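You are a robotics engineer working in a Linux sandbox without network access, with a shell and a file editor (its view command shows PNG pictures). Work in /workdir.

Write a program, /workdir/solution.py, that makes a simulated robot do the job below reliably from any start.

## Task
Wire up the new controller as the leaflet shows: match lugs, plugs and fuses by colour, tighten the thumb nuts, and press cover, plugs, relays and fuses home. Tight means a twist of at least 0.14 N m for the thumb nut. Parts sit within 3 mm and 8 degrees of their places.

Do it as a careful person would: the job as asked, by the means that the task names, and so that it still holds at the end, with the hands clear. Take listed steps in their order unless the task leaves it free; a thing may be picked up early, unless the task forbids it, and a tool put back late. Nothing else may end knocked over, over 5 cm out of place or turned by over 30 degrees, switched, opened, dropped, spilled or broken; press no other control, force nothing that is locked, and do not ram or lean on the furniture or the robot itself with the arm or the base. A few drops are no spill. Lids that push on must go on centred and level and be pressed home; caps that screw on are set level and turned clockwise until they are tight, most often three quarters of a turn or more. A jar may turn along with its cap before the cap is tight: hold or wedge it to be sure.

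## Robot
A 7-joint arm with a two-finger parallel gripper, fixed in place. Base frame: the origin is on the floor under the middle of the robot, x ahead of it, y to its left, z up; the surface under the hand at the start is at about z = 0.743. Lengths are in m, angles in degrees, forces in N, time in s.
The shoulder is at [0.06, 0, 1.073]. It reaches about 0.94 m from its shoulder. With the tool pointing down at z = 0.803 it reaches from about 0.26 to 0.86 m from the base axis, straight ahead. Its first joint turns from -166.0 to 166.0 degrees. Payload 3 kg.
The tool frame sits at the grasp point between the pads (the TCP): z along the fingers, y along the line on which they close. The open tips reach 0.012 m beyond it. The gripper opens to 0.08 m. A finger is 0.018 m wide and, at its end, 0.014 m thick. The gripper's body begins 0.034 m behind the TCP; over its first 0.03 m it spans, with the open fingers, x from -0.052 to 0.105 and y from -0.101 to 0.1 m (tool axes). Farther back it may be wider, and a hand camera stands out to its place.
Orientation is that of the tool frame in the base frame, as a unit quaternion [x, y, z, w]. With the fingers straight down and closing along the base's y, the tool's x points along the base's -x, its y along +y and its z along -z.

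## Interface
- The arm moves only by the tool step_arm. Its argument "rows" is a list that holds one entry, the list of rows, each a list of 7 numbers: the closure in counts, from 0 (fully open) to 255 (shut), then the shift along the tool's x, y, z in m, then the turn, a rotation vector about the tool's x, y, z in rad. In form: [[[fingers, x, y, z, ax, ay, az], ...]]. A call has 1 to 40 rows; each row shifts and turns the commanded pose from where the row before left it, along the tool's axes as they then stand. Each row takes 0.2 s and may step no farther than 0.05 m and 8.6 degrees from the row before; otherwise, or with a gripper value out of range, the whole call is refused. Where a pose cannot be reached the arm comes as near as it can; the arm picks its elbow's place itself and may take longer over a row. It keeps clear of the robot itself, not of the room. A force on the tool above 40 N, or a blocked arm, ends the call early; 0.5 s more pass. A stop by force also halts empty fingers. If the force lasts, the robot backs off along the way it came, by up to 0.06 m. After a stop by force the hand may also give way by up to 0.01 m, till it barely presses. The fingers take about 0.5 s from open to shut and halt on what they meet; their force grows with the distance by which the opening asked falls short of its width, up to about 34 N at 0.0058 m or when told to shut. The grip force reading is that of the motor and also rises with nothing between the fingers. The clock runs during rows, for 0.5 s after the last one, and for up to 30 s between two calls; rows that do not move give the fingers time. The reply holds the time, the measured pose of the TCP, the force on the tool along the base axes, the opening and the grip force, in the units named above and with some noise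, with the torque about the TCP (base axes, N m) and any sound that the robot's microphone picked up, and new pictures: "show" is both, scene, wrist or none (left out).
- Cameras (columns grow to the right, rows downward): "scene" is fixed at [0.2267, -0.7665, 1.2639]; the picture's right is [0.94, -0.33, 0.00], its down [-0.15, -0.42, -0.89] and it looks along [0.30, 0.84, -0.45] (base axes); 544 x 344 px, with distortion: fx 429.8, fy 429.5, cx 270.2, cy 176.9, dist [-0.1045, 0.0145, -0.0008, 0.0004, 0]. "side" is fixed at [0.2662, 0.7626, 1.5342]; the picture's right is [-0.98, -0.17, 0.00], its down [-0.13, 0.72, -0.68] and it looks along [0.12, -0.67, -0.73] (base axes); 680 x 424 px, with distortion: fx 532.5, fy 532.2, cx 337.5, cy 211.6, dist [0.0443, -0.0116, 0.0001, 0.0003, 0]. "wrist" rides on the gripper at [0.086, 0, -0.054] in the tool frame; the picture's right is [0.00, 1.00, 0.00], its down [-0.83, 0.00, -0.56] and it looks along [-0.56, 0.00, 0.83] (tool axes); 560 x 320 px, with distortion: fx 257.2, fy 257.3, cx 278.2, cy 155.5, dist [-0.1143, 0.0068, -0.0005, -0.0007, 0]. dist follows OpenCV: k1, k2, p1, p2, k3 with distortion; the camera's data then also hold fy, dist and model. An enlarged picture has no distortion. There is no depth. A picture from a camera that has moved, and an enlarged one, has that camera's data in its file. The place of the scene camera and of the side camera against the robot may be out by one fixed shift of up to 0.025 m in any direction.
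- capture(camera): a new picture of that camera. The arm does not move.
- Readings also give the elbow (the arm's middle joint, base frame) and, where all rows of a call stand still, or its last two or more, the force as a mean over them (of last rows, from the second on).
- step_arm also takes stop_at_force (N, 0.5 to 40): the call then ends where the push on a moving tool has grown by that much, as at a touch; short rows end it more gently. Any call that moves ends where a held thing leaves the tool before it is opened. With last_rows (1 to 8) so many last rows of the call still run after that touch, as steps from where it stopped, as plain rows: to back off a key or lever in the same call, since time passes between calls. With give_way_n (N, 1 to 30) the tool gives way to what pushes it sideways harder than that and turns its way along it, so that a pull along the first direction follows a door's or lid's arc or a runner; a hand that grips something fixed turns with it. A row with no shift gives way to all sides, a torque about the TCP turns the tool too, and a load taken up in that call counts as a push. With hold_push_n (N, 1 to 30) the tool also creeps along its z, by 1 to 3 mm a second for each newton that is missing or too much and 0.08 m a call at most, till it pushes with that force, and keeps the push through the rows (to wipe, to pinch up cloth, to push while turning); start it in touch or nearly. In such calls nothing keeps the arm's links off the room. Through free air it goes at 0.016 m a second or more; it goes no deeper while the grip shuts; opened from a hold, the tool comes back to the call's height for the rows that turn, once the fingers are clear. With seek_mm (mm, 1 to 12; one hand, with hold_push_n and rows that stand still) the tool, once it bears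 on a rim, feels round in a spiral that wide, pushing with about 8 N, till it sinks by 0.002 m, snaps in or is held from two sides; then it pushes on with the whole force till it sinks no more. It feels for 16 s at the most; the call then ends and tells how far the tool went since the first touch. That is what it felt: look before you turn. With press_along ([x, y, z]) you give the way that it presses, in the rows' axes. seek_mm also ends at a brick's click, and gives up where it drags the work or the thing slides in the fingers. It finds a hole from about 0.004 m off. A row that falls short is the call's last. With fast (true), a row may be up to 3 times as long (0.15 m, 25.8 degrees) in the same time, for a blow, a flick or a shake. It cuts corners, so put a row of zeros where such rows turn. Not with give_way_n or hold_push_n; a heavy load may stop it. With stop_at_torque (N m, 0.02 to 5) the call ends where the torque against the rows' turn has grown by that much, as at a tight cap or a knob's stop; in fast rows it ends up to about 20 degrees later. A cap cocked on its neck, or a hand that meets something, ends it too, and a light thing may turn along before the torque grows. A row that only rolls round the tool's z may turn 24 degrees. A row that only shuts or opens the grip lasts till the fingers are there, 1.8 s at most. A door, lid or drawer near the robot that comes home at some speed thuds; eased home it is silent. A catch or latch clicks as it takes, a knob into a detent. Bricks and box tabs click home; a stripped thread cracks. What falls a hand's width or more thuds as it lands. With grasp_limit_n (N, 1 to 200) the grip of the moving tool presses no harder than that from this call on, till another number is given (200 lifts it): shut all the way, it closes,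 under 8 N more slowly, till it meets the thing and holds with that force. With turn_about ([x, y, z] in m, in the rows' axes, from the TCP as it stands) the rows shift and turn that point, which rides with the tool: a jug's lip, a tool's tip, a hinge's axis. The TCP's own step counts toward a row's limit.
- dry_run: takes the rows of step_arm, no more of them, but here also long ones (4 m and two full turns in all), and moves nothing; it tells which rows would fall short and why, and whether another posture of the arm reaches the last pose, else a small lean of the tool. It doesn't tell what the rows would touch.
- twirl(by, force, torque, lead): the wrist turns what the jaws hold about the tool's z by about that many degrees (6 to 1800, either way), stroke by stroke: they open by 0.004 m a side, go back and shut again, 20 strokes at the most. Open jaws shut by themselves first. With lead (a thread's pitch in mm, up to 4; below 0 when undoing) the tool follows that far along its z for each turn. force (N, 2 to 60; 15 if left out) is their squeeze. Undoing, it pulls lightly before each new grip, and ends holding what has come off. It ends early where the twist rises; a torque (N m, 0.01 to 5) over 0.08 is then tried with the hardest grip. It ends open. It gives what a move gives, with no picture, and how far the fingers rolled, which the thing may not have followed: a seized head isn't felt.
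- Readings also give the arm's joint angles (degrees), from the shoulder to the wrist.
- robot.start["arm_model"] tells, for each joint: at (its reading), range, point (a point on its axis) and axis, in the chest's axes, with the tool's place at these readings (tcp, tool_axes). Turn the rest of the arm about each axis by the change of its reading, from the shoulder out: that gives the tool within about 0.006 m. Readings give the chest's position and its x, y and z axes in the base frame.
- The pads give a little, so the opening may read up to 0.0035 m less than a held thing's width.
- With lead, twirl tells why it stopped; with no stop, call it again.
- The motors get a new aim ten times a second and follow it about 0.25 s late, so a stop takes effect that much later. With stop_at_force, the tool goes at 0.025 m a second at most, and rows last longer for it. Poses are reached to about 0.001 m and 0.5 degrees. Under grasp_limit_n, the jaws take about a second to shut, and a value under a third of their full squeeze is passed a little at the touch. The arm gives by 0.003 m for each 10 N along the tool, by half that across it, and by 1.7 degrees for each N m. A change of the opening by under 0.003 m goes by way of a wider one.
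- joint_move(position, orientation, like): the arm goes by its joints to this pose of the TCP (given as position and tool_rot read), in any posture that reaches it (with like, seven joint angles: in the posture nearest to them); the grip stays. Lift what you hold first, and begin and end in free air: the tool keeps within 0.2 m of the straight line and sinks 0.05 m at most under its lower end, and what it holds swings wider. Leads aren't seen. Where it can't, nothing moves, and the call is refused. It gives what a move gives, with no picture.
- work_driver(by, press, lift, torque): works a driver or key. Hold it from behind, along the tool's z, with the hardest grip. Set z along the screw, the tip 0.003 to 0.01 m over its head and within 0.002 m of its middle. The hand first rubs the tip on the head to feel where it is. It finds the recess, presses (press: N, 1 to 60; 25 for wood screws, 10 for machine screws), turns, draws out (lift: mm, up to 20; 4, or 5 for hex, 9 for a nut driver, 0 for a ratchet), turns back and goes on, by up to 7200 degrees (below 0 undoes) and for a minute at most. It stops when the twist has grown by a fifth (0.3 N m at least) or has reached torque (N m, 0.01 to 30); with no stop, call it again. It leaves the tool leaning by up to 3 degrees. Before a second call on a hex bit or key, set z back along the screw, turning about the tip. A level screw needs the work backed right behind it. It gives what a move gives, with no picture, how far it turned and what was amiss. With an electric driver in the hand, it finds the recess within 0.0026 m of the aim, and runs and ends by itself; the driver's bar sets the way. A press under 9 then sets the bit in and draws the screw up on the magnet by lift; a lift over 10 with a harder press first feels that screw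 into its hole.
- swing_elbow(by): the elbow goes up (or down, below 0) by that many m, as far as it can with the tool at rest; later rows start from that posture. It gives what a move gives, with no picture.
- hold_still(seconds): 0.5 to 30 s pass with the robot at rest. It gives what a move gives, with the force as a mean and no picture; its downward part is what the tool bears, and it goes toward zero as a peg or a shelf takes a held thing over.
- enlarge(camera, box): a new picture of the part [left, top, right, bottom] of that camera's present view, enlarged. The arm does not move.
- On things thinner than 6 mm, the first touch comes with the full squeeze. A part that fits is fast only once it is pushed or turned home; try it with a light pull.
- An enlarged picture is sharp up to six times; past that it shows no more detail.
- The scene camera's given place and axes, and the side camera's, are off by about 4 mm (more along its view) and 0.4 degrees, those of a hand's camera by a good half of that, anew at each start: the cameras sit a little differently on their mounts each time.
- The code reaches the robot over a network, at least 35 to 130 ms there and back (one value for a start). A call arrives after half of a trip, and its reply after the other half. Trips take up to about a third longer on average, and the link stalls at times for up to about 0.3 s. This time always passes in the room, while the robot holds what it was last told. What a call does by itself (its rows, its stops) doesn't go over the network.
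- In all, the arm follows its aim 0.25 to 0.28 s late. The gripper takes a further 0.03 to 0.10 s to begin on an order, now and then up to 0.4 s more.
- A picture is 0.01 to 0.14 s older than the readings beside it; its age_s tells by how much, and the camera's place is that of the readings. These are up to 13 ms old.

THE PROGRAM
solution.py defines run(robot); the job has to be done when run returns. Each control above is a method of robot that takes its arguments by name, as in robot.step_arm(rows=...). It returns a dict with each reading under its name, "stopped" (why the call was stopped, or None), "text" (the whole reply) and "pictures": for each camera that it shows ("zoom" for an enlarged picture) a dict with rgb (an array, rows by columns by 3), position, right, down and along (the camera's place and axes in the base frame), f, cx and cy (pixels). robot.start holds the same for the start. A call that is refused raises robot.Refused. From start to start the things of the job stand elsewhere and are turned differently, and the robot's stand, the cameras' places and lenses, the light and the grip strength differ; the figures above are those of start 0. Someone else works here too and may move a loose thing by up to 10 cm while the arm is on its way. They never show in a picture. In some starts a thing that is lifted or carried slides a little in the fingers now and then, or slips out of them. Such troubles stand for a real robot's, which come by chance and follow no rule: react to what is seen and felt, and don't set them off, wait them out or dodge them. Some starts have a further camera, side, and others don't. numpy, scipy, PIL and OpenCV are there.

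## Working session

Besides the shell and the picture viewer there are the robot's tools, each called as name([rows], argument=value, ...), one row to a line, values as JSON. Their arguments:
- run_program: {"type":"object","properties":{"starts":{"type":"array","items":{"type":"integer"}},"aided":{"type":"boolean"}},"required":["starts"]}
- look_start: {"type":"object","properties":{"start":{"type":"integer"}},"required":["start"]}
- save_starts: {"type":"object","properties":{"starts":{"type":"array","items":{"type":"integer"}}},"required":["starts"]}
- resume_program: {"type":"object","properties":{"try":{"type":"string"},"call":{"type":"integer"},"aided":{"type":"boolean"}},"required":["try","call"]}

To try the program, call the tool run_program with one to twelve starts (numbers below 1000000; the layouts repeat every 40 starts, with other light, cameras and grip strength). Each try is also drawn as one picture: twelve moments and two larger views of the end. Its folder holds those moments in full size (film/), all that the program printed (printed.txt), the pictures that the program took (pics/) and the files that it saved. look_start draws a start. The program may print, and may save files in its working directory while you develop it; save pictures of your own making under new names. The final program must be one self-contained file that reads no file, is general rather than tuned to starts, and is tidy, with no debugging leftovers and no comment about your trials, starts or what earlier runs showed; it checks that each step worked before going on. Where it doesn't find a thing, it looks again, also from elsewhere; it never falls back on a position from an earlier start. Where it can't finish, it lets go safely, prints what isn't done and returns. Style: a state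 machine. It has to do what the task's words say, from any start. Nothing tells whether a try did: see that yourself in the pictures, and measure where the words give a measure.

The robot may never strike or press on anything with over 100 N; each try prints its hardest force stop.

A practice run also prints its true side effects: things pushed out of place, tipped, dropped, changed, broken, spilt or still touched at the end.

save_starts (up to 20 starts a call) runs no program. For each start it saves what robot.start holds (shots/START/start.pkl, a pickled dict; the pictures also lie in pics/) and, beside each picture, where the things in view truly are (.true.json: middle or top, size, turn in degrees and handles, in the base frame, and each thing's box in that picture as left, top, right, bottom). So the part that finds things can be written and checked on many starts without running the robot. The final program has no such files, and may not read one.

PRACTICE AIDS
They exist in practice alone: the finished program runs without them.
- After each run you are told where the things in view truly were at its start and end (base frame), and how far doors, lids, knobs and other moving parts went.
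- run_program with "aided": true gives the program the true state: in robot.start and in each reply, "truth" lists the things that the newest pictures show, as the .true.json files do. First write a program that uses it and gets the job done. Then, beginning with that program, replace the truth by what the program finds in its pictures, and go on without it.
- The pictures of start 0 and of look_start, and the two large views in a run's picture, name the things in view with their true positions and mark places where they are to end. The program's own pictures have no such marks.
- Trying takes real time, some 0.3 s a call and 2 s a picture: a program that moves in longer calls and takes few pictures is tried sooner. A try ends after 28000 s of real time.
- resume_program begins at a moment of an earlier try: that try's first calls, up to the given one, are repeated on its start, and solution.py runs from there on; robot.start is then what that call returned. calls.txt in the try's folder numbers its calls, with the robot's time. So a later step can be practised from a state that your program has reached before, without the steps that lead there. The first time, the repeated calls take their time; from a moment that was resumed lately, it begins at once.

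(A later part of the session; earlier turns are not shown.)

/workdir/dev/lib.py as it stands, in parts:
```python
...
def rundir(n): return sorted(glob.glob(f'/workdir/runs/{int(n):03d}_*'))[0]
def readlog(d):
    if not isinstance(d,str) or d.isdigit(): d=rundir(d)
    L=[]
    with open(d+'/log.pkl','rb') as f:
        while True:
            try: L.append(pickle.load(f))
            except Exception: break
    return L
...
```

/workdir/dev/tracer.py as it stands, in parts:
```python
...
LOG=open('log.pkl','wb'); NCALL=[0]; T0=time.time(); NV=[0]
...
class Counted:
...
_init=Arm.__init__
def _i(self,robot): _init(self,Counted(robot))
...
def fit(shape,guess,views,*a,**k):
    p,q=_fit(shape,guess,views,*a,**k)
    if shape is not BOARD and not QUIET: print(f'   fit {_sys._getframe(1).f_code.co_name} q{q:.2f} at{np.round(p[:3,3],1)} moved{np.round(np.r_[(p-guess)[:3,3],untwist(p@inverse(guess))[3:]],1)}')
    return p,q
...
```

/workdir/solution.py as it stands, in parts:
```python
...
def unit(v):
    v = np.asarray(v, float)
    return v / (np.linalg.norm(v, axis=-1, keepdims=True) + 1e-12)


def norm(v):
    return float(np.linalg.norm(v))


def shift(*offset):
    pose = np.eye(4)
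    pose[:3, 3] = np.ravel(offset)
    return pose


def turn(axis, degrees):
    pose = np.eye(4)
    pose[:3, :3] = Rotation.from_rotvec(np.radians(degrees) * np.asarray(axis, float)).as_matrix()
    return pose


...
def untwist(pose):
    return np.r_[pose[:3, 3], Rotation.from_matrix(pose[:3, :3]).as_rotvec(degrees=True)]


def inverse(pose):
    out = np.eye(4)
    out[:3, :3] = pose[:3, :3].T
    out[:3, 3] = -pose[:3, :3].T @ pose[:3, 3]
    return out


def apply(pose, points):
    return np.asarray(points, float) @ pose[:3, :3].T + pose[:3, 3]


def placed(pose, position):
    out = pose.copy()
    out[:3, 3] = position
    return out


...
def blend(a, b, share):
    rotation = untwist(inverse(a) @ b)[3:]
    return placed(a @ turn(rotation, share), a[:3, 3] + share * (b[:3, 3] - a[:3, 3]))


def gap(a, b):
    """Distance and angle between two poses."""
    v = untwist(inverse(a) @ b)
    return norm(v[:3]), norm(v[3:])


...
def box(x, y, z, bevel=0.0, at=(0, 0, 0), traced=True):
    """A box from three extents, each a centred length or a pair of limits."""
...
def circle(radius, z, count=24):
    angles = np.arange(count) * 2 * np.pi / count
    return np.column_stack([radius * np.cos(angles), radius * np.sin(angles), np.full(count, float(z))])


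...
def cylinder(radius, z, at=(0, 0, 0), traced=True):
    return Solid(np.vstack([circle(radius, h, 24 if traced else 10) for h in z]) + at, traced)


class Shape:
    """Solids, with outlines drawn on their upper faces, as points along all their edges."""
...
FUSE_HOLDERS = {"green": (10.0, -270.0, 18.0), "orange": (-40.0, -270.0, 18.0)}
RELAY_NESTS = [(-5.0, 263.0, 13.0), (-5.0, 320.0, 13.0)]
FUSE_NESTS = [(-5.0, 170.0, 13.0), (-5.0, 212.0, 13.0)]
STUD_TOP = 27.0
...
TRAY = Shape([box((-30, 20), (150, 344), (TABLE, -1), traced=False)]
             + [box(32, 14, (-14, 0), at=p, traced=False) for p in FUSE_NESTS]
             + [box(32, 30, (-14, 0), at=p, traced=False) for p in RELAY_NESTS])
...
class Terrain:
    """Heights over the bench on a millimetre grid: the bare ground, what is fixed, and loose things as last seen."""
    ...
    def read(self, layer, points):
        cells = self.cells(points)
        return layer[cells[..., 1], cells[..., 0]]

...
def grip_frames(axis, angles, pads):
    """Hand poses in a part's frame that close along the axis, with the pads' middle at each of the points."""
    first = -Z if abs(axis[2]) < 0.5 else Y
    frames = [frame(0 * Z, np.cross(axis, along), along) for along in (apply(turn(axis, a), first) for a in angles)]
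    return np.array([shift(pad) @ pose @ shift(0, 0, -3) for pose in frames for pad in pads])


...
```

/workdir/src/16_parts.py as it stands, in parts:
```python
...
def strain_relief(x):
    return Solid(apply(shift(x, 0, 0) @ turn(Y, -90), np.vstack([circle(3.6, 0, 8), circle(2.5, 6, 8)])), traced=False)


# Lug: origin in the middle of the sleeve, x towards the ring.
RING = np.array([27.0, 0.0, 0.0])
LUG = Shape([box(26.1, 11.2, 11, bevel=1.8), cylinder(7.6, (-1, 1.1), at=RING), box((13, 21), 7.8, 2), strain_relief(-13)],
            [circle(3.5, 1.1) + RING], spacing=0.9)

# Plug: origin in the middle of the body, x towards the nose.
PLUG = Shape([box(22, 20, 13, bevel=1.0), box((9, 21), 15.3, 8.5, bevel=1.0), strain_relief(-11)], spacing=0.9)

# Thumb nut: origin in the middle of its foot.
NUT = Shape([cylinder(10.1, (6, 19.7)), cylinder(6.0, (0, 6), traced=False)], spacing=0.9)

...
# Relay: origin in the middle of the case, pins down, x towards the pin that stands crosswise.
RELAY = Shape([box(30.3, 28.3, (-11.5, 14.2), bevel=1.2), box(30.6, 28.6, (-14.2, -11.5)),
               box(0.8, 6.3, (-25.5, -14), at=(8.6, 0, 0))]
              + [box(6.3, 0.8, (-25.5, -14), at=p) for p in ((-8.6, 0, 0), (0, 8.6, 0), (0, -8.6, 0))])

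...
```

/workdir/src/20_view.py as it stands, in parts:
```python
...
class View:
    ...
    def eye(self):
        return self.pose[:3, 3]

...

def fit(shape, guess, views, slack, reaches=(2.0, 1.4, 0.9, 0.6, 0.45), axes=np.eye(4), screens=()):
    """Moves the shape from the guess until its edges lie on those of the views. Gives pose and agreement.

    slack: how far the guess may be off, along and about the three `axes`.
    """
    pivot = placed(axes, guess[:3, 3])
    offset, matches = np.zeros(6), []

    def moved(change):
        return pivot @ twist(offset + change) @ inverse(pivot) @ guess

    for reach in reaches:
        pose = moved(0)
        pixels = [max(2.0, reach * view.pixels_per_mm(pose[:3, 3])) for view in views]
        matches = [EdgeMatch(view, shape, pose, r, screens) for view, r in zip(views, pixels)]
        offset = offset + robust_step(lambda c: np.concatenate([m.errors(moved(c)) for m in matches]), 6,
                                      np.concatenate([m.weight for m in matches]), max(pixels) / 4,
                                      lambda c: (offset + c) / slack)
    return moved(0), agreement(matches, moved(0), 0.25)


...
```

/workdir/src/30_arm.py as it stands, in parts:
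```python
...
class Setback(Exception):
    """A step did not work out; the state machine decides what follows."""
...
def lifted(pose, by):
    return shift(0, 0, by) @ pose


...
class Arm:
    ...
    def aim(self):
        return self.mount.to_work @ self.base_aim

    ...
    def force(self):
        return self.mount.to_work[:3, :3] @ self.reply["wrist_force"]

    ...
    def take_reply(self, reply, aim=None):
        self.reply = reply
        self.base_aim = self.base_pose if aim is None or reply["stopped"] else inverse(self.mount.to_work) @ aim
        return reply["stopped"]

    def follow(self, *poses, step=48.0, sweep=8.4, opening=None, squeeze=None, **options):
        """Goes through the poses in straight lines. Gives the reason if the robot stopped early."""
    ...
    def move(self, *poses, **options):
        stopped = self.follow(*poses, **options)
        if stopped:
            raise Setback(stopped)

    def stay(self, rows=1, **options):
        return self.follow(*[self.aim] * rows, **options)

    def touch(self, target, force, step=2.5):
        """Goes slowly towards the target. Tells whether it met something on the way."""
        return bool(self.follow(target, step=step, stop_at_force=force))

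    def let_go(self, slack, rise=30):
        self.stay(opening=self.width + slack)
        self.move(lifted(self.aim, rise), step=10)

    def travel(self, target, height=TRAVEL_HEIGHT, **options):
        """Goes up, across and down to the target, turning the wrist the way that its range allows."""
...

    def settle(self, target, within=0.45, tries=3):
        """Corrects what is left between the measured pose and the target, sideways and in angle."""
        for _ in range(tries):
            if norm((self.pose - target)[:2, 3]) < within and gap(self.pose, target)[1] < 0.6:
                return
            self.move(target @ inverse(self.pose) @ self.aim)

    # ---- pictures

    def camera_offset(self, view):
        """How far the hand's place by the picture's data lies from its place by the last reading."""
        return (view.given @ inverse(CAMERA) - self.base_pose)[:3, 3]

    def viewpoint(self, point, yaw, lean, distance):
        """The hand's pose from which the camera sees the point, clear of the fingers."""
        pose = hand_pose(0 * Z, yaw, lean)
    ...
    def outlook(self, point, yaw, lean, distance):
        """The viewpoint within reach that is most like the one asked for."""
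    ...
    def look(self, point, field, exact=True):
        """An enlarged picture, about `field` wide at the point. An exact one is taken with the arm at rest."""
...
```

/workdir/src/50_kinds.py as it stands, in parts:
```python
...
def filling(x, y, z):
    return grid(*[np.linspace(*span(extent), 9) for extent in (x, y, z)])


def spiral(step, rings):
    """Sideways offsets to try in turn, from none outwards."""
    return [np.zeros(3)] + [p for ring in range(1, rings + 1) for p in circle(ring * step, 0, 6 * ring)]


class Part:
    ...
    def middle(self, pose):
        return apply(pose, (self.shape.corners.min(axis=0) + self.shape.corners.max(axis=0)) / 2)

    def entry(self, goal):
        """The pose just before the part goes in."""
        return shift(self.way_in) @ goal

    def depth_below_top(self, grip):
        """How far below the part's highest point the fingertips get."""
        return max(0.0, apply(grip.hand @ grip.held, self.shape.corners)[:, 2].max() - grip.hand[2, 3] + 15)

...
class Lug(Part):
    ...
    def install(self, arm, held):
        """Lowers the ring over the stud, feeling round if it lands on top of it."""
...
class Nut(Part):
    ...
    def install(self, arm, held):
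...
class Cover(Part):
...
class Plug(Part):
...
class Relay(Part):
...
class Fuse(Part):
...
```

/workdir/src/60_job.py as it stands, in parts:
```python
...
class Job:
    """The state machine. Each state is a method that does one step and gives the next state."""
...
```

```bash
cd /workdir && cat src/50_kinds.py src/60_job.py
```

```text
# --------------------------------------------------------------------------- the parts and how each goes in

def filling(x, y, z):
    return grid(*[np.linspace(*span(extent), 9) for extent in (x, y, z)])


def spiral(step, rings):
    """Sideways offsets to try in turn, from none outwards."""
    return [np.zeros(3)] + [p for ring in range(1, rings + 1) for p in circle(ring * step, 0, 6 * ring)]


class Part:
    """A loose part, what is known of it, and its place."""

    lettered = False
    tumbles = False
    symmetries = [np.eye(4)]
    lookalikes = [np.eye(4)]
    most_roll = 0.0
    most_lean = 12.0
    squeeze = 200
    slack = (3, 3, 1.5, 5, 5, 8)
    field = 100.0
    survey_field = 420.0
    survey_lean = -3.0
    least_quality = 0.5
    carrying_height = 75.0
    way_in = (0, 0, 12)

    def __init__(self, name, colour, seat):
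        self.name, self.colour, self.seat = name, colour, seat
        self.last_seen = None
        self.failed_grips = []
        self.setbacks = 0

    def middle(self, pose):
        return apply(pose, (self.shape.corners.min(axis=0) + self.shape.corners.max(axis=0)) / 2)

    def entry(self, goal):
        """The pose just before the part goes in."""
        return shift(self.way_in) @ goal

    def depth_below_top(self, grip):
        """How far below the part's highest point the fingertips get."""
        return max(0.0, apply(grip.hand @ grip.held, self.shape.corners)[:, 2].max() - grip.hand[2, 3] + 15)

    def identify(self, arm, terrain, rough, wide):
        """The part's pose from a closer look at a sighting, or None if it is something else, and the views taken."""
        view = arm.look(rough[:3, 3], 1.3 * self.field)
        fits = [fit(self.shape, rough @ twin, [view], self.slack, (3.0, 2.0, 1.4, 0.9, 0.6)) for twin in self.lookalikes]
        pose, quality = max(fits, key=lambda f: f[1])
        return pose if quality > self.least_quality else None, [view]

    def pose_in_hand(self, arm, held):
        """Where the part now sits between the fingers; it may have slid."""
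        view = arm.look(self.middle(arm.pose @ held), self.field)
        pose, quality = fit(self.shape, arm.pose @ held, [view], (0.5, 0.3, 0.5, 1.5, 2, 1), axes=arm.pose)
        return inverse(arm.pose) @ pose

    def seen_at_seat(self, arm, yaw, slack):
        """The part's offset from its place, in the board's axes, and how well the picture bears that out."""
        point = self.middle(self.seat)
        arm.travel(arm.outlook(point, yaw, 0, 150))
        pose, quality = fit(self.shape, self.seat, [arm.look(point, self.field)], slack, (3.0, 2.0, 1.4, 0.9, 0.6, 0.45),
                            screens=[(BOARD, np.eye(4))])
        return np.r_[(pose - self.seat)[:3, 3], untwist(pose @ inverse(self.seat))[3:]], quality

    def is_home(self, arm):
        offset, quality = self.seen_at_seat(arm, 0, (2, 2, 2, 4, 4, 8))
        print(offset, quality)
        return True


class Lug(Part):
    shape, blob, thickness = LUG, Shape([box(26, 10, 10)], spacing=3), 11.0
    rests = [shift(0, 0, 5.5)]
    lookalikes = [np.eye(4), turn(Z, 180)]
    haunts = [(150, 150), (260, 130)]
    grip_points = filling(24, 11, 8)
    grip_sets = [(grip_frames(side * Y, [0], [(-8.8, 0, 5.2)]), 11.2, 0.0 if side < 0 else 1.5) for side in (-1, 1)]
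    field = 125.0

    def __init__(self, colour):
        super().__init__(f"{colour} lug", colour, shift(0, STUDS[colour], RING_SEAT + 1) @ turn(Z, 180) @ shift(-RING))

    def install(self, arm, held):
        """Lowers the ring over the stud, feeling round if it lands on top of it."""
        for offset in spiral(1.3, 2):
            hand = shift(offset) @ self.seat @ inverse(held)
            arm.move(self.entry(hand), step=6)
            arm.settle(self.entry(hand))
            arm.touch(lifted(arm.aim, -self.way_in[2] - 1.5), 4)
            if apply(arm.pose @ held, RING)[2] < RING_SEAT + 4.5:
                arm.let_go(10)
                return
        raise Setback("the ring does not go over the stud")


class Nut(Part):
    shape, blob, thickness = NUT, Shape([Solid(np.vstack([circle(10.5, z, 12) for z in (6, 19.7)]))], spacing=5), 21.0
    rests = [shift(0, 0, TABLE)]
    symmetries = [turn(Z, angle) for angle in range(0, 360, 15)]
    haunts = [(-30, 200), (-30, -50)]
    grip_points = filling(14, 14, (6, 19.7))
    grip_sets = [(grip_frames(Y, [0], [(0, 0, 21.2)]), 20.6, 0.0)]
    slack = (3, 3, 3, 0.5, 0.5, 0.01)
    field = 80.0

    def __init__(self, stud):
        super().__init__(f"thumb nut on the {stud} stud", "black", shift(0, STUDS[stud], RING_SEAT + 2.1))

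    def install(self, arm, held):
        hand = self.seat @ inverse(held)
        arm.move(self.entry(hand), step=6)
        arm.settle(self.entry(hand))
        arm.touch(lifted(arm.aim, -self.way_in[2]), 4)
        print('nut at', (arm.pose @ held)[:3, 3])
        for _ in range(5):
            arm.take_reply(arm.robot.twirl(by=360, force=15, torque=0.2, lead=1.0))
            arm.look(self.middle(self.seat), 80)
        arm.let_go(6)


class Cover(Part):
    shape, blob, thickness = COVER, Shape([box(242, 44, (-3, 0))], spacing=8), 44.0
    rests = [shift(0, 0, 24 + TABLE)]
    symmetries = [np.eye(4), turn(Z, 180)]
    haunts = [(210, 360)]
    grip_points = filling(30, 44, (-17, 0))
    grip_sets = [(grip_frames(Y, [0], [(0, 0, -3)]), 44.0, 0.0)]
    slack = (4, 4, 2, 1, 1, 3)
    field = 330.0

    def __init__(self):
        super().__init__("cover", "yellow", shift(0, 0, 47) @ turn(Z, 90))


class Plug(Part):
    shape, thickness = PLUG, 20.0
    blob = Shape([Solid(np.vstack([box(22, 20, 12).corners, box((9, 21), 15, 8).corners]))], spacing=4)
    rests = [shift(0, 0, 6.5)]
    lookalikes = [np.eye(4), shift(10, 0, 0) @ turn(Z, 180)]
    haunts = [(160, -200)]
    grip_points = filling(20, 20, 11)
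    grip_sets = [(grip_frames(side * Y, [0], [(-1, 0, 4.5)]), 20.0, 0.0 if side < 0 else 1.5) for side in (-1, 1)]

    def __init__(self, colour):
        super().__init__(f"{colour} plug", colour, shift(68, PLUG_SOCKETS[colour], 15.3) @ turn(Z, 180))


class Relay(Part):
    shape, blob, thickness = RELAY, Shape([box(29, 29, 28.5)], spacing=6), 29.0
    lettered = tumbles = True
    rests = [shift(0, 0, z) for z in (11.5, 22.5, 28)]
    haunts = [(0, 290)]

    def __init__(self, number):
        super().__init__(f"relay {number + 1}", "black", shift(RELAY_SOCKETS[number]) @ shift(0, 0, 14.2))


class Fuse(Part):
    shape, blob, thickness = FUSE, Shape([box(29, 8, 22)], spacing=4), 13.0
    lettered = tumbles = True
    rests = [shift(0, 0, 25), shift(0, 0, 3) @ turn(X, 90), shift(0, 0, 12) @ turn(X, 45), shift(0, 0, 12) @ turn(Y, 90)]
    haunts = [(0, 190)]

    def __init__(self, colour):
        super().__init__(f"{colour} fuse", colour, shift(FUSE_HOLDERS[colour]) @ shift(0, 0, 11))
# --------------------------------------------------------------------------- the job

BENCH_TILES = [(x, y) for x in (-30, 130, 280) for y in (-260, -30, 200, 430)]


class Job:
    """The state machine. Each state is a method that does one step and gives the next state."""

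    MOST_SETBACKS = 8

    def __init__(self, robot):
        self.arm = Arm(robot)
        self.terrain = Terrain()
        self.board_guesses = rough_board_poses(self.arm)
        self.parts = ([Lug(c) for c in STUDS] + [Nut(c) for c in STUDS] + [Cover()] + [Plug(c) for c in PLUG_SOCKETS]
                      + [Relay(n) for n in range(len(RELAY_SOCKETS))] + [Fuse(c) for c in FUSE_HOLDERS])
        self.to_do = list(self.parts)
        self.part = self.pose = self.grip = self.goal = self.held = None
        self.candidates, self.views = iter(()), []

    # ---- states

    def find_board(self):
        for rough, share in self.board_guesses:
            if share > 0.6 and locate_board(self.arm, rough):
                return self.next_part
        return self.finish

    def next_part(self):
        if not self.to_do:
            return self.finish
        self.part = self.to_do[0]
        self.candidates = self.look_around()
        return self.search

    def search(self):
        """Looks closely at each thing that may be the part, until one is."""
        for rough, wide in self.candidates:
            try:
                self.pose, self.views = self.part.identify(self.arm, self.terrain, rough, wide)
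            except Setback:
                continue
            if self.pose is not None:
                self.part.last_seen = self.pose[:2, 3]
                self.terrain.survey([wide, *self.views], self.part.shape, self.pose)
                return self.plan
        raise Setback("it is nowhere to be seen")

    def plan(self):
        planner = Planner(self.arm, self.terrain, self.part)
        route = planner.route(planner.grips(self.pose), [self.part.seat], self.part.most_lean)
        if not route:
            raise Setback("there is no room to grip it")
        _, self.grip, self.goal = route
        return self.pick_up

    def pick_up(self):
        arm, part, grip = self.arm, self.part, self.grip
        arm.travel(lifted(grip.hand, 50), opening=grip.opening)
        view = arm.look(part.middle(self.pose), part.field)
        pose, quality = fit(part.shape, self.pose, [view], (1, 1, 0.5, 1, 1, 2))
        if quality < part.least_quality:
            raise Setback("it is no longer where it was seen")
        pose, _ = fit(part.shape, pose, [view, *self.views], part.slack, (0.9, 0.6, 0.45))
        hand = shift((pose - self.pose)[:3, 3]) @ grip.hand
        arm.move(lifted(hand, part.depth_below_top(grip) + 4), step=12)
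        arm.settle(arm.aim)
        if arm.touch(hand, 4):
            short = arm.pose[2, 3] - hand[2, 3]
            arm.move(lifted(arm.aim, 0.6))
            if short > 3:
                part.failed_grips.append(grip.hand)
                raise Setback("the fingers met something beside it")
        arm.stay(opening=0, squeeze=part.squeeze)
        self.held = inverse(arm.pose) @ hand @ grip.held
        self.held[1, 3] = grip.held[1, 3]
        self.check_width()
        arm.move(lifted(arm.aim, 10), lifted(arm.aim, 45), step=12)
        return self.carry

    def carry(self):
        arm, part = self.arm, self.part
        self.check_width()
        arm.travel(lifted(part.entry(self.goal), 12) @ inverse(self.held), height=part.carrying_height, step=30)
        self.check_width()
        self.held = part.pose_in_hand(arm, self.held)
        return self.put_in

    def put_in(self):
        self.part.install(self.arm, self.held)
        self.held = None
        return self.check

    def check(self):
        if not self.part.is_home(self.arm):
            raise Setback("it does not sit in its place")
        self.terrain.install(self.part.shape, self.part.seat)
        self.to_do.remove(self.part)
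        return self.next_part

    def recover(self):
        return self.finish

    def finish(self):
        return None

    # ---- helpers

    def look_around(self):
        """Rough poses of things that may be the part, each with its view: first where it is likeliest, then everywhere."""
        part = self.part
        likely = ([] if part.last_seen is None else [tuple(part.last_seen)]) + part.haunts
        for spots, yaw, lean in ((likely, 0, part.survey_lean), (likely, 70, 10), (BENCH_TILES, 0, part.survey_lean)):
            for spot in spots:
                point = np.array([*spot, 5.0])
                try:
                    self.arm.travel(self.arm.outlook(point, yaw, lean, 320))
                except Setback:
                    continue
                view = self.arm.look(point, part.survey_field, exact=False)
                for pose, score in sightings(part, view, self.terrain.is_open)[:4]:
                    if score > 0.42:
                        yield pose, view

    def check_width(self):
        if not -3.6 < self.arm.width - self.grip.width < 1.6:
            raise Setback("the fingers do not hold it as planned")


def run(robot):
    job = Job(robot)
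    state = job.find_board
    while state:
        try:
            state = state()
        except (Setback, robot.Refused) as trouble:
            print(f"{job.part.name if job.part else 'board'}: {trouble}")
            state = job.recover
```

```bash
cd /workdir && cat src/00_head.py src/40_site.py src/42_terrain.py; cat dev/build.py dev/tracer.py dev/lib.py dev/show.py ex/only.py
```

```text
"""Wires up the controller: lugs, thumb nuts, cover, plugs, relays and fuses.

Lengths are in millimetres and angles in degrees; metres appear only where the
robot is called. Poses are 4 x 4 matrices. The board frame has its origin on the
board under the middle stud, x towards the controller and y towards the red stud.
"""
import itertools

import cv2
import numpy as np
from scipy.ndimage import percentile_filter
from scipy.spatial import ConvexHull
from scipy.spatial.transform import Rotation
# --------------------------------------------------------------------------- finding the board

def spot_board(view, middle, reach):
    """The board's rough pose in the base frame, and the share of its landmarks that agree."""
    plan = Plan((middle[0], middle[1], SURFACE_HEIGHT + 16), reach, 4.0)
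    pose, share = plan.match(view, LANDMARKS, np.arange(0, 360, 2.5))[0]
    return lifted(pose, -16), share


def rough_board_poses(arm):
    """Guesses at the board's pose: from the fixed cameras, then from the hand looking around."""
    for name, picture in arm.robot.start["pictures"].items():
        if name != "wrist":
            view = View(picture, Mount())
            view.mount.cast = grey_balance(view.rgb)
            yield spot_board(view, (0, 0), 1000)
    for bearing in (0, 45, 90, 0, -45, -90):
        arm.mount.to_work = shift(0, 0, -SURFACE_HEIGHT)
        spot = apply(turn(Z, bearing), (450, 0, 0))
        arm.travel(arm.viewpoint(spot, bearing, 25, 460), height=300)
        view = arm.look(spot, 1100, exact=False)
        arm.mount.to_work = np.eye(4)
        arm.mount.cast = grey_balance(view.rgb)
        yield spot_board(view, spot, 600)


def register_board(matches, mount, spread):
    """Fits the board's pose and the camera's mount to the board's edges as matched in several views."""
    to_work, error, scale = mount.to_work, untwist(mount.error), mount.scale

    def errors(change):
        mount.to_work = twist([*change[:3], 0, 0, change[3]]) @ to_work
        mount.error, mount.scale = twist(error + change[4:10]), scale + change[10] / 100
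        return np.concatenate([m.errors(np.eye(4)) for m in matches])

    def prior(change):
        return np.r_[(error + change[4:10]) / (1.0, 1.0, 1.5, 0.1, 0.1, 0.1), (100 * (scale - 1) + change[10]) / 0.1]

    errors(robust_step(errors, 11, np.concatenate([m.weight for m in matches]), spread, prior))


def match_board(view, point):
    """The board's edges in one view, found without trusting the camera's place to better than a few millimetres."""
    pose = slide(BOARD, np.eye(4), view, 7 * view.pixels_per_mm(point))
    pose, _ = fit(BOARD, pose, [view], (4, 4, 4, 0.3, 0.3, 1), (3.0, 2.0, 1.4, 1.0, 0.7))
    match = EdgeMatch(view, BOARD, pose, 2.5)
    match.weight *= np.abs(match.errors(pose)) < 1.2
    return match


def locate_board(arm, rough):
    """Looks at the board from several sides and sets the board frame. Tells whether the views agree."""
    mount = arm.mount
    mount.to_work, mount.error, mount.scale = inverse(rough), np.eye(4), 1.0
    middle = np.array([0.0, -80.0, 15.0])
    outlook = arm.viewpoint(middle, 0, 30, 340)
    arm.travel(outlook, height=max(outlook[2, 3], arm.pose[2, 3]))
    wide = arm.look(middle, 520)
    mount.cast, mount.to_work = grey_balance(wide.rgb), np.eye(4)
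    better, share = spot_board(wide, rough[:2, 3], 400)
    mount.to_work = inverse(better if share > 0.65 else rough)
    if share <= 0.65:
        return False
    matches = [match_board(wide, middle)]
    for point, yaw, lean, distance, field in (((10, 0, 15), 0, 45, 220, 260), ((12, 95, 20), -75, 0, 160, 140),
                                              ((5, -190, 20), 0, -8, 180, 190), ((5, -200, 20), 90, 0, 160, 160),
                                              ((12, 95, 20), 105, 30, 170, 140)):
        register_board(matches, mount, 5.0)
        pose = arm.viewpoint(np.array(point, float), yaw, lean, distance)
        if arm.margin(pose) > 3:
            arm.travel(pose, height=80)
            matches.append(match_board(arm.look(point, field), point))
    register_board(matches, mount, 5.0)
    for reach in (3, 2, 2):
        matches = [EdgeMatch(m.view, BOARD, np.eye(4), reach) for m in matches]
        register_board(matches, mount, 0.5)
    return len(matches) > 3 and min(agreement([m], np.eye(4), 0.3) for m in matches) > 0.4
# --------------------------------------------------------------------------- what stands on the bench

def disc(diameter):
    return cv2.getStructuringElement(cv2.MORPH_ELLIPSE, (diameter, diameter))


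class Terrain:
    """Heights over the bench on a millimetre grid: the bare ground, what is fixed, and loose things as last seen."""

    CORNER = np.array([-260, -520])
    SIZE = np.array([780, 1200])

    def __init__(self):
        self.ground = np.full(self.SIZE[::-1], TABLE, np.float32)
        self.stamp(self.ground, PLATE)
        self.fixed = self.ground.copy()
        self.stamp(self.fixed, BOARD)
        self.stamp(self.fixed, LEAFLET)
        self.built_on = self.fixed > self.ground
        self.stamp(self.fixed, TRAY)
        self.loose = self.ground.copy()
        self.felt = self.ground.copy()
        self.seen = np.zeros(self.ground.shape, bool)
        self.x, self.y = np.meshgrid(*[c + np.arange(n, dtype=np.float32) for c, n in zip(self.CORNER, self.SIZE)])

    def cells(self, points):
        return np.clip(np.rint(np.asarray(points)[..., :2] - self.CORNER), 0, self.SIZE - 1).astype(np.int32)

    def read(self, layer, points):
        cells = self.cells(points)
        return layer[cells[..., 1], cells[..., 0]]

    def stamp(self, layer, shape, pose=np.eye(4)):
        for solid in shape.solids:
            corners = apply(pose, solid.corners)
            inside = cv2.fillConvexPoly(np.zeros(layer.shape, np.uint8), cv2.convexHull(self.cells(corners)), 1) > 0
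            layer[inside] = np.maximum(layer[inside], corners[:, 2].max())

    def install(self, shape, pose):
        before = self.fixed.copy()
        self.stamp(self.fixed, shape, pose)
        self.built_on |= self.fixed > before

    def is_open(self, points):
        """Whether a loose part can lie there."""
        return ~self.read(self.built_on, points) & (np.asarray(points)[..., 0] > BENCH_FRONT - 8)

    def heights_in(self, view, shape, pose):
        """The heights of the loose things in one view, told by their width; infinite where it shows nothing."""
        def pixels(above):
            return view.project(np.dstack([self.x, self.y, self.fixed + above]))

        others = np.ones(view.rgb.shape[:2], np.uint8)
        for solid in shape.solids if shape else []:
            cv2.fillConvexPoly(others, cv2.convexHull(np.rint(view.project(apply(pose, solid.corners))).astype(np.int32)), 0)
        for solid in BOARD.solids:
            if view.shows(solid.corners, -200).all():
                cv2.fillConvexPoly(others, cv2.convexHull(np.rint(view.project(solid.corners)).astype(np.int32)), 0)
        others = cv2.erode(others, disc(2 * int(1 + 1.5 * view.f / view.eye[2]) + 1))
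        black = body_map(view, "black", True) * others
        coloured = np.max([colour_map(view, colour) for colour in HUES], axis=0) * others
        bench = (np.abs(self.y - BENCH_SEAM) > 9) & (self.x > BENCH_FRONT)
        height = np.zeros(self.ground.shape, np.float32)
        for tall, black_width, coloured_width in ((4.6, 3, 3), (11, 8, 7), (21, 15, 27), (30, 22, 60)):
            low, high = pixels(0.3 * tall), pixels(0.85 * tall)
            for image, width, where in ((black, black_width, bench), (coloured, coloured_width, True)):
                mask = (np.minimum(view.sample(low, image), view.sample(high, image)) > 0.58) & where
                height[cv2.morphologyEx(mask.astype(np.uint8), cv2.MORPH_OPEN, disc(width)) > 0] = tall
        height[(height > 10) & (self.fixed > 10)] = 29
        height[self.built_on] = 0
        flat = pixels(0)
        shown = ((flat >= 0) & (flat < np.minimum(view.size, view.centre + (9 * view.f, 0.22 * view.f)))).all(axis=2)
        return np.where(shown, height, np.inf)

    def survey(self, views, shape=None, pose=None):
        """Notes the loose things that the views show, all but the given one."""
        height = np.min([self.heights_in(view, shape, pose) for view in views], axis=0)
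        shown = np.isfinite(height)
        self.loose[shown] = (self.fixed + height)[shown]
        self.seen |= shown

    def relief(self, margin):
        """All heights, each spread sideways by the margin."""
        return cv2.dilate(np.maximum.reduce([self.fixed, self.loose, self.felt]), disc(2 * margin + 1))

    def intrusion(self, relief, hands, openings):
        """How far each of the hand's poses would have to rise to be clear of the relief."""
        points = HAND_POINTS @ hands[:, :3, :3].transpose(0, 2, 1) + hands[:, None, :3, 3]
        points += HAND_SIDES[:, None] * (np.reshape(openings, (-1, 1)) / 2 * hands[:, :3, 1])[:, None]
        return (self.read(relief, points) - points[..., 2]).max(axis=1)

    def free_spots(self, count):
        """Places on the bare ground with much room around them."""
        level = cv2.dilate(self.ground, disc(57)) == cv2.erode(self.ground, disc(57))
        level &= (self.x > BENCH_FRONT + 45) & (self.y < BENCH_SEAM - 40) & (cv2.erode(self.seen.astype(np.uint8), disc(61)) > 0)
        room = cv2.distanceTransform((self.relief(0) < self.ground + 3).astype(np.uint8), cv2.DIST_L2, 5)
        merit = np.where(level & (room > 38), np.minimum(room, 90) - 0.1 * np.abs(self.x) + 100, 0).astype(np.float32)
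        spots = []
        while len(spots) < count and merit.max() > 0:
            row, column = np.unravel_index(merit.argmax(), merit.shape)
            spots.append(np.array([self.x[row, column], self.y[row, column], self.ground[row, column]], float))
            cv2.circle(merit, (int(column), int(row)), 70, 0.0, -1)
        return spots
"""build.py [extra ...]: solution.py = src/* (+ dev/trace.py and extras when given)"""
import glob,sys
parts=[open(f).read().strip('\n') for f in sorted(glob.glob('/workdir/src/*.py'))]
if len(sys.argv)>1:
    parts+=[open('/workdir/dev/tracer.py').read()]+[open(f).read() for f in sys.argv[1:] if f!='trace']
open('/workdir/solution.py','w').write('\n\n\n'.join(parts)+'\n')
import pickle,time,sys as _sys
np.set_printoptions(suppress=True,precision=2,linewidth=170)
LOG=open('log.pkl','wb'); NCALL=[0]; T0=time.time(); NV=[0]
_OUT=_sys.stdout; _sys.stdout=open('trace.txt','w',buffering=1)
class Counted:
    def __init__(s,r): s._r=r; s.start=r.start; s.Refused=r.Refused
    def __getattr__(s,n):
        f=getattr(s._r,n)
        def g(**kw):
            NCALL[0]+=1; s.kw={k:v for k,v in kw.items() if k!='rows'}; s.name=n
            return f(**kw)
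        return g
_init=Arm.__init__
def _i(self,robot): _init(self,Counted(robot))
Arm.__init__=_i
def _where():
    f=_sys._getframe(2); o=[]
    while f and len(o)<2:
        if f.f_code.co_name not in ('follow','move','stay','run','<module>','_run_code','_run_module_as_main','_l','g'): o.append(f.f_code.co_name)
        f=f.f_back
    return '<'.join(o)
_take=Arm.take_reply
STD=('clock','position','tool_rot','wrist_force','torque','width','finger_force','joint angles','elbow','chest ','joints allow','stops so far')
def _t(self,reply,aim=None):
    r=_take(self,reply,aim); lean,yaw=self.attitude(self.pose)
    ex=[l for l in reply['text'].split('\n') if not l.startswith(STD)]
    print(f"  #{NCALL[0]} t{reply['clock']:.0f} {_where()} p{np.round(self.pose[:3,3],1)} y{yaw:.0f} l{norm(lean):.0f} d{np.round((self.pose-self.aim)[:3,3],1)} F{np.round(self.force,1)} w{self.width:.1f}/{reply['finger_force']:.0f}",' | '.join(ex))
    pickle.dump(dict(kind='move',n=NCALL[0],reply={k:v for k,v in reply.items() if k!='pictures'},pose=self.pose,aim=self.aim,kw=self.robot.kw,opening=self.opening,mount=dict(self.mount.__dict__)),LOG); LOG.flush()
    return r
Arm.take_reply=_t
_look=Arm.look
def _l(self,point,field,exact=True):
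    v=_look(self,point,field,exact)
    print(f'  #{NCALL[0]} view {NV[0]} {_where()} at {np.round(point)}'); v.number=NV[0]; NV[0]+=1
    pickle.dump(dict(kind='view',n=NCALL[0],number=v.number,where=_where(),point=np.array(point),pose=self.pose,width=self.width,given=v.given,f=v.f,centre=v.centre,mount=dict(self.mount.__dict__),png=cv2.imencode('.jpg',v.rgb[:,:,::-1].astype(np.uint8),[cv2.IMWRITE_JPEG_QUALITY,98,cv2.IMWRITE_JPEG_SAMPLING_FACTOR,cv2.IMWRITE_JPEG_SAMPLING_FACTOR_444])[1].tobytes()),LOG); LOG.flush()
    return v
Arm.look=_l
_fit=fit
def fit(shape,guess,views,*a,**k):
    p,q=_fit(shape,guess,views,*a,**k)
    if shape is not BOARD and not QUIET: print(f'   fit {_sys._getframe(1).f_code.co_name} q{q:.2f} at{np.round(p[:3,3],1)} moved{np.round(np.r_[(p-guess)[:3,3],untwist(p@inverse(guess))[3:]],1)}')
    return p,q
QUIET=False
def _wrapstate(n):
    f=getattr(Job,n)
    def g(self):
        if n not in ('next_part','carry'): print(f'== {n} {self.part.name if self.part else ""} (after call {NCALL[0]}, cpu {time.process_time():.0f})')
        pickle.dump(dict(kind='state',n=NCALL[0],state=n,todo=[p.name for p in self.to_do],part=self.part and self.part.name,held=self.held,partpose=self.pose,goal=self.goal,grip=self.grip and self.grip.__dict__,offsets=self.arm.camera_offsets),LOG)
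        return f(self)
    g.__name__=n; setattr(Job,n,g)
for n in ('next_part','search','plan','pick_up','carry','put_in','set_down','check','recover','final_check','finish','nudge','mend'):
    if hasattr(Job,n): _wrapstate(n)
import glob,json,sys,os
for f in sorted(glob.glob('/workdir/src/*.py')):
    exec(compile(open(f).read(),f,'exec'))
def load(f,mount,screens=()):
    j=json.load(open(f[:-3]+'json')); j['rgb']=cv2.imread(f)[:,:,::-1]
    v=View(j,mount,screens); v.name=f; return v
def draw(view,items,sc=2,rot=True,screens=()):
    im=cv2.resize(np.clip(view.rgb[:,:,::-1],0,255).astype(np.uint8),None,fx=sc,fy=sc,interpolation=cv2.INTER_CUBIC)
    for k,(shape,pose) in enumerate(items):
        i=shape.visible(view,pose,screens)
        for p in view.project(apply(pose,shape.points[i])):
            q=(p+0.5)*sc-0.5
            cv2.circle(im,(int(q[0]*16),int(q[1]*16)),14,[(0,255,0),(255,255,0),(255,0,255)][k%3],-1,cv2.LINE_AA,4)
    return im[::-1,::-1].copy() if rot else im
def sheet(ims,cols,out='/tmp/m.png',labels=None):
    h=max(i.shape[0] for i in ims);w=max(i.shape[1] for i in ims)
    M=np.zeros(((len(ims)+cols-1)//cols*h,cols*w,3),np.uint8)
    for k,i in enumerate(ims):
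        if i.ndim==2: i=cv2.cvtColor(i,cv2.COLOR_GRAY2BGR)
        i=np.ascontiguousarray(i)
        if labels:
            cv2.putText(i,str(labels[k]),(2,13),0,0.45,(0,0,0),3);cv2.putText(i,str(labels[k]),(2,13),0,0.45,(0,255,255),1)
        M[k//cols*h:k//cols*h+i.shape[0],k%cols*w:k%cols*w+i.shape[1]]=i
    cv2.imwrite(out,M)
import pickle
np.set_printoptions(suppress=True,precision=2,linewidth=170)
def rundir(n): return sorted(glob.glob(f'/workdir/runs/{int(n):03d}_*'))[0]
def readlog(d):
    if not isinstance(d,str) or d.isdigit(): d=rundir(d)
    L=[]
    with open(d+'/log.pkl','rb') as f:
        while True:
            try: L.append(pickle.load(f))
            except Exception: break
    return L
def logviews(d,last=True):
    L=readlog(d); m=Mount(); m.__dict__.update([e for e in L if 'mount' in e][-1]['mount']); out=[]
    for e in L:
        if e['kind']=='view':
            G=e['given']
            v=View(dict(rgb=cv2.imdecode(np.frombuffer(e['png'],np.uint8),1)[:,:,::-1],f=e['f'],cx=e['centre'][0],cy=e['centre'][1],position=G[:3,3]/1000,right=G[:3,0],along=G[:3,2]),m,fingers_at(m.to_work@inverse(e['mount']['to_work'])@e['pose'],e['width']))
            v.e=e; out.append(v)
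    return out
def bgr(v,sc=1,rot=True):
    im=v.rgb[:,:,::-1].astype(np.uint8)
    if sc!=1: im=cv2.resize(im,None,fx=sc,fy=sc,interpolation=cv2.INTER_AREA if sc<1 else cv2.INTER_CUBIC)
    return im[::-1,::-1].copy() if rot else im.copy()
def crop(v,items,point,mm=(70,45),width=480,screens=()):
    sc=width/(mm[0]*v.pixels_per_mm(point)); im=draw(v,items,sc,rot=False,screens=screens)
    return cv2.getRectSubPix(im,(width,int(width*mm[1]/mm[0])),tuple(map(float,v.project(np.array(point,float))*sc)))[::-1,::-1].copy()
"""show.py rundir cols scale views... : montage of logged views"""
from lib import *
d=sys.argv[1]; d=rundir(d) if d.isdigit() else '/workdir/runs/'+d
V=logviews(d); ks=[int(k) for k in sys.argv[4:]]
sheet([bgr(V[k],float(sys.argv[3])) for k in ks],int(sys.argv[2]),labels=[f"{V[k].e['number']} {V[k].e['where'].split('<')[0]}" for k in ks])
_ji=Job.__init__
def _j(self,robot):
    _ji(self,robot); self.to_do=self.to_do[:6]
Job.__init__=_j
```

```bash
cd /workdir; cat dev/boot.py; ls runs | tail -30; ls runs/013_start0 runs/013_start0/film; nproc
```

```text
def boot(robot):
    arm=Arm(robot)
    for rough,q in rough_board_poses(arm):
        if q>0.6 and locate_board(arm,rough): break
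    print('BOARD',untwist(inverse(arm.mount.to_work)),'ERR',untwist(arm.mount.error),arm.mount.scale,np.median(arm.camera_offsets,0))
    return arm
def ext(arm,cam,P,z=6):
    v=View(arm.robot.start['pictures'][cam],Mount()); v.mount.to_work=arm.mount.to_work
    c=v.project(np.array(P,float)); h=v.size/2/z; c=np.clip(c,h,v.size-h)
    arm.robot.enlarge(camera=cam,box=np.rint(np.r_[c-h,c+h]).astype(int).tolist())
002_start1
004_start0
005_start0
006_start0
007_start1
008_start2
008_start3
008_start4
008_start5
009_start1
010_start0
010_start16
010_start17
010_start18
010_start19
010_start22
010_start29
010_start3
010_start30
010_start32
010_start4
010_start9
011_start32
012_start32
013_start0
014_start0
015_start0
runs/013_start0:
calls.txt
film
film.png
log.pkl
pics
printed.txt
solution.py
trace.txt

runs/013_start0/film:
00_0s.png
01_15s.png
02_29s.png
03_40s.png
04_51s.png
05_65s.png
06_83s.png
07_93s.png
08_104s.png
09_117s.png
10_130s.png
11_137s.png
2
```

View /workdir/start0/pics/000_side.png

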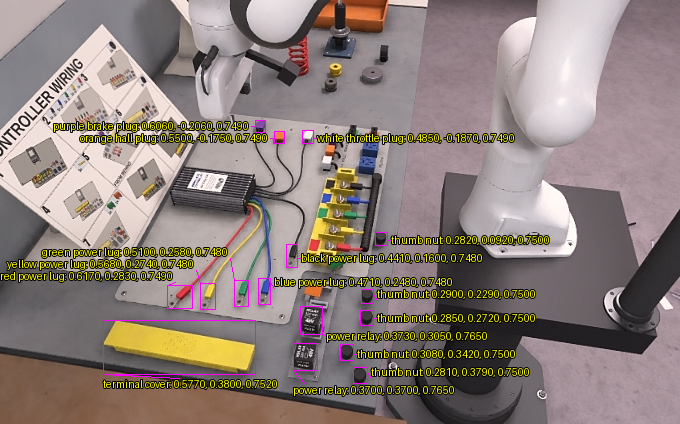

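```bash
cd /workdir && python - <<'E'
import re
def sub(f,a,b,c=1):
    s=open(f).read(); assert a in s,(f,a); open(f,'w').write(s.replace(a,b,c))
sub('src/16_parts.py','''RING = np.array([27.0, 0.0, 0.0])
LUG = Shape([box(26.1, 11.2, 11, bevel=1.8), cylinder(7.6, (-1, 1.1), at=RING), box((13, 21), 7.8, 2), strain_relief(-13)],
            [circle(3.5, 1.1) + RING], spacing=0.9)''','''RING = np.array([27.0, 0.0, 0.0])
LUG = Shape([box(25.8, 11.3, 10.8, bevel=1.9), cylinder(7.6, (-0.3, 1.0), at=RING), box((13, 21), 7.8, 2), strain_relief(-13)],
            [circle(3.5, 1.0) + RING], spacing=0.9)''')
sub('src/16_parts.py','box(22, 20, 13, bevel=1.0), box((9, 21), 15.3, 8.5, bevel=1.0)','box(22, 20, 12.6, bevel=1.0), box((9, 21), 15.3, 8.3, bevel=1.0)')
sub('src/16_parts.py','cylinder(10.1, (6, 19.7)), cylinder','cylinder(10.1, (6.2, 19.5)), cylinder')
sub('src/16_parts.py','''box(30.3, 28.3, (-11.5, 14.2), bevel=1.2), box(30.6, 28.6, (-14.2, -11.5)),
               box(0.8, 6.3, (-25.5, -14), at=(8.6, 0, 0))]
              + [box(6.3, 0.8, (-25.5, -14)''','''box(30.4, 28.2, (-11.6, 14.6), bevel=0.5), box(30.2, 28.0, (-14.2, -11.6)),
               box(0.8, 6.3, (-24.8, -14), at=(8.6, 0, 0))]
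              + [box(6.3, 0.8, (-24.8, -14)''')
sub('src/20_view.py','reaches=(2.0, 1.4, 0.9, 0.6, 0.45), axes=np.eye(4), screens=()','reaches=(2.0, 1.4, 0.9, 0.6, 0.45), pivot=None, screens=()')
sub('src/20_view.py','''along and about the three `axes`.
    """
    pivot = placed(axes, guess[:3, 3])''','''along and about the axes of the pivot, or those of the board.
    """
    pivot = shift(guess[:3, 3]) if pivot is None else pivot''')
s=open('src/30_arm.py').read()
a=s.index('    def settle('); b=s.index('    # ---- pictures')
s=s[:a]+'''    def settle(self, target, step=8):
        """Goes to the target, then takes out most of what is left between it and the measured pose."""
        self.move(target, step=step)
        for _ in range(3):
            distance, angle = gap(self.pose, target)
            if distance < 0.55 and angle < 0.6:
                return
            self.base_aim = blend(self.base_aim, self.base_pose, 0.9 if distance > 1.5 else 0.55)
            self.move(target)

    def push(self, direction, force, rows=8, **options):
        """Presses along the direction with a steady force."""
        self.stay(rows, hold_push_n=force, press_along=np.round(direction @ self.aim[:3, :3], 4).tolist(), **options)

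'''+s[b:]
open('src/30_arm.py','w').write(s)
sub('src/60_job.py','''        arm.move(lifted(hand, part.depth_below_top(grip) + 4), step=12)
        arm.settle(arm.aim)
''','''        arm.settle(lifted(hand, part.depth_below_top(grip) + 4), step=12)
''')
sub('src/50_kinds.py','(0.5, 0.3, 0.5, 1.5, 2, 1), axes=arm.pose)','(1, 0.3, 1, 1.5, 3, 1), pivot=arm.pose @ shift(0, 0, 6))')
s=open('src/50_kinds.py').read()
a=s.index('''    def install(self, arm, held):
        """Lowers the ring'''); b=s.index('class Nut')
s=s[:a]+'''    def install(self, arm, held):
        """Lowers the ring over the stud. Landing on the stud's top gives the ring's height, and so a better aim."""
        for offset in [0 * Z] * 2 + spiral(1.3, 1):
            arm.settle(self.entry(shift(offset) @ self.hand_at_seat(held)))
            arm.touch(lifted(arm.aim, -self.way_in[2] - 4), 4)
            ring = apply(arm.pose @ held, RING)
            print('ring', ring - apply(self.seat, RING))
            if ring[2] < STUD_TOP - 4:
                arm.look(ring, 70)
                arm.let_go(10)
                return
            rise = STUD_TOP + 1 - ring[2]
            pose, quality = fit(self.shape, lifted(arm.pose @ held, rise), [arm.look(ring, 70)], (2, 2, 0.1, 2, 4, 2),
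                                pivot=lifted(shift(ring), rise))
            print('ring', apply(pose, RING) - apply(self.seat, RING))
            held = inverse(arm.pose) @ pose
        raise Setback("the ring does not go over the stud")

    def hand_at_seat(self, held):
        return self.seat @ inverse(held)


'''+s[b:]
s=s.replace('''        arm.move(self.entry(hand), step=6)
        arm.settle(self.entry(hand))
        arm.touch(lifted(arm.aim, -self.way_in[2]), 4)
        print('nut at', (arm.pose @ held)[:3, 3])
        for _ in range(5):
            arm.take_reply(arm.robot.twirl(by=360, force=15, torque=0.2, lead=1.0))
            arm.look(self.middle(self.seat), 80)
        arm.let_go(6)''','''        arm.settle(self.entry(hand))
        arm.touch(lifted(arm.aim, -self.way_in[2]), 4)
        arm.let_go(6)''')
s=s.replace('shift(FUSE_HOLDERS[colour]) @ shift(0, 0, 11))','shift(FUSE_HOLDERS[colour]) @ shift(0, 0, 11) @ turn(Z, 90))')
open('src/50_kinds.py','w').write(s)
sub('dev/tracer.py','def _i(self,robot): _init(self,Counted(robot))','''def _i(self,robot):
    r=Counted(robot)
    if RESUME: r.start={**RESUME['start'],**{k:v for k,v in robot.start.items() if k not in ('pictures','arm_model')}}; NCALL[0]=RESUME['n']; r.start['pictures']['wrist']['rgb']=np.zeros(RESUME['shape'],np.uint8)
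    _init(self,r)
    st={k:v for k,v in r.start.items() if k!='pictures'}; st['pictures']={'wrist':{k:v for k,v in r.start['pictures']['wrist'].items() if k!='rgb'}}
    pickle.dump(dict(kind='start',n=0,start=st,shape=r.start['pictures']['wrist']['rgb'].shape),LOG)
RESUME=None''')
open('dev/tracer.py','a').write('''_ji0=Job.__init__
def _j0(self,robot):
    _ji0(self,robot)
    if RESUME:
        self.arm.mount.__dict__.update(RESUME['mount']); self.arm.camera_offsets=RESUME['offsets']; self.arm.opening=RESUME['opening']
        self.arm.base_aim=inverse(self.arm.mount.to_work)@RESUME['aim']
        self.to_do=[p for p in self.parts if p.name in RESUME['todo']]
        for p in self.parts:
            if p.name in RESUME['done']: self.terrain.install(p.shape,p.seat); DONE.append(p.name)
        self.find_board=self.next_part
Job.__init__=_j0
DONE=[]
_ti=Terrain.install
def _tin(self,shape,pose):
    _ti(self,shape,pose); j=_sys._getframe(1).f_locals.get('self')
    if getattr(j,'part',None): DONE.append(j.part.name)
Terrain.install=_tin
''')
sub('dev/tracer.py',"todo=[p.name for p in self.to_do],","todo=[p.name for p in self.to_do],done=list(DONE),")
open('dev/resume.py','w').write('''"""resume.py rundir 'part name' : writes ex/_resume.py for the moment at which that part was first looked for; prints the call"""
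from lib import *
import base64
d=sys.argv[1]; d=rundir(d) if d.isdigit() else '/workdir/runs/'+d
L=readlog(d)
if sys.argv[2].isdigit(): k=[i for i,e in enumerate(L) if e['kind']=='state' and e['n']==int(sys.argv[2])][-1]
else: k=[i for i,e in enumerate(L) if e['kind']=='state' and e['state']=='search' and sys.argv[2] in e['part']][0]
mv=[e for e in L[:k] if e['kind']=='move'][-1]; mo=[e for e in L[k:] if 'mount' in e][0]['mount']
R=dict(start=L[0]['start'],shape=L[0]['shape'],n=L[k]['n'],todo=L[k]['todo'],done=L[k]['done'],offsets=L[k]['offsets'][-12:],mount=mo,opening=mv['opening'],aim=mo['to_work']@inverse(mv['mount']['to_work'])@mv['aim'])
open('/workdir/ex/_resume.py','w').write(f"import base64\\nRESUME=pickle.loads(base64.b64decode({base64.b64encode(pickle.dumps(R))!r}))\\n")
print('call',L[k]['n'],R['todo'][:3])
''')
open('ex/all1.py','w').write('''
def _ident(self,arm,terrain,rough,wide):
    nests=[shift(p)@shift(0,0,14.2) for p in RELAY_NESTS] if isinstance(self,Relay) else [shift(p)@shift(0,0,11) for p in FUSE_NESTS]
    g=min(nests,key=lambda p:norm((p-rough)[:2,3]))
    if norm((g-rough)[:2,3])>25: return None,[]
    views=[]
    for yaw in (0,70):
        arm.travel(arm.outlook(g[:3,3],yaw,0,150)); views.append(arm.look(g[:3,3],110))
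    pose,q=fit(self.shape,g,views,(3,3,3,3,3,5),(3,2,1.4,0.9,0.6,0.45),screens=[(TRAY,np.eye(4))])
    return (pose if q>0.4 else None),views
Relay.identify=Fuse.identify=_ident
Relay.least_quality=Fuse.least_quality=0.3
Relay.grip_points=filling(30,28,28); Relay.grip_sets=[(grip_frames(s*Y,[0],[(0,0,6)]),28.2,0.0 if s>0 else 1.5) for s in (-1,1)]; Relay.way_in=(0,0,16)
Fuse.grip_points=filling(29,8,22); Fuse.grip_sets=[(grip_frames(s*Y,[0],[(0,0,7)]),8.5,0.0) for s in (-1,1)]; Fuse.way_in=(0,0,16)
Plug.way_in=(15,0,0)
def _inst(self,arm,held):
    hand=self.seat@inverse(held); way=-unit(self.way_in)
    def say(w): print(w,untwist(inverse(self.seat)@arm.pose@held),(arm.pose@held-self.seat)[:3,3])
    arm.settle(self.entry(hand))
    arm.touch(shift(way*(norm(self.way_in)+8))@arm.aim,4); say('touch'); arm.look(self.middle(self.seat),self.field)
    arm.push(way,25,seek_mm=3); say('seek'); arm.look(self.middle(self.seat),self.field)
    arm.stay(2); say('after')
    arm.push(way,30); say('push')
    arm.stay(2); say('after')
    arm.follow(shift(-6*way)@arm.aim,step=1.5,stop_at_force=30); say('back')
    arm.let_go(6)
Relay.install=Fuse.install=Plug.install=Cover.install=_inst
_k=[0]
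def _nut(self,arm,held):
    hand=self.seat@inverse(held)
    arm.settle(self.entry(hand))
    arm.touch(lifted(arm.aim,-self.way_in[2]),4)
    print('nut at',(arm.pose@held-self.seat)[:3,3]); arm.look(self.middle(self.seat),80)
    for _ in range(6):
        r=arm.robot.twirl(by=540,force=15,torque=0.2,lead=[1.0,2.0,3.0,1.5,0.8][_k[0]%5]); arm.take_reply(r)
        v=arm.look(self.middle(self.seat),80); fit(NUT,arm.pose@held,[v],(0.3,0.3,4,0.5,0.5,0.01),(4,3,2,1.4,0.9,0.6))
        if r['stopped']: break
    _k[0]+=1
    arm.squeeze=None; arm.let_go(0)
Nut.install=_nut
def _rec(self):
    try: self.arm.let_go(8)
    except Setback: pass
    if not self.part: return None
    self.to_do.remove(self.part); return self.next_part
Job.recover=_rec
''')
E
python dev/build.py ex/all1.py && python -c "import ast;ast.parse(open('/workdir/solution.py').read())"
```

```text
(no output)
```

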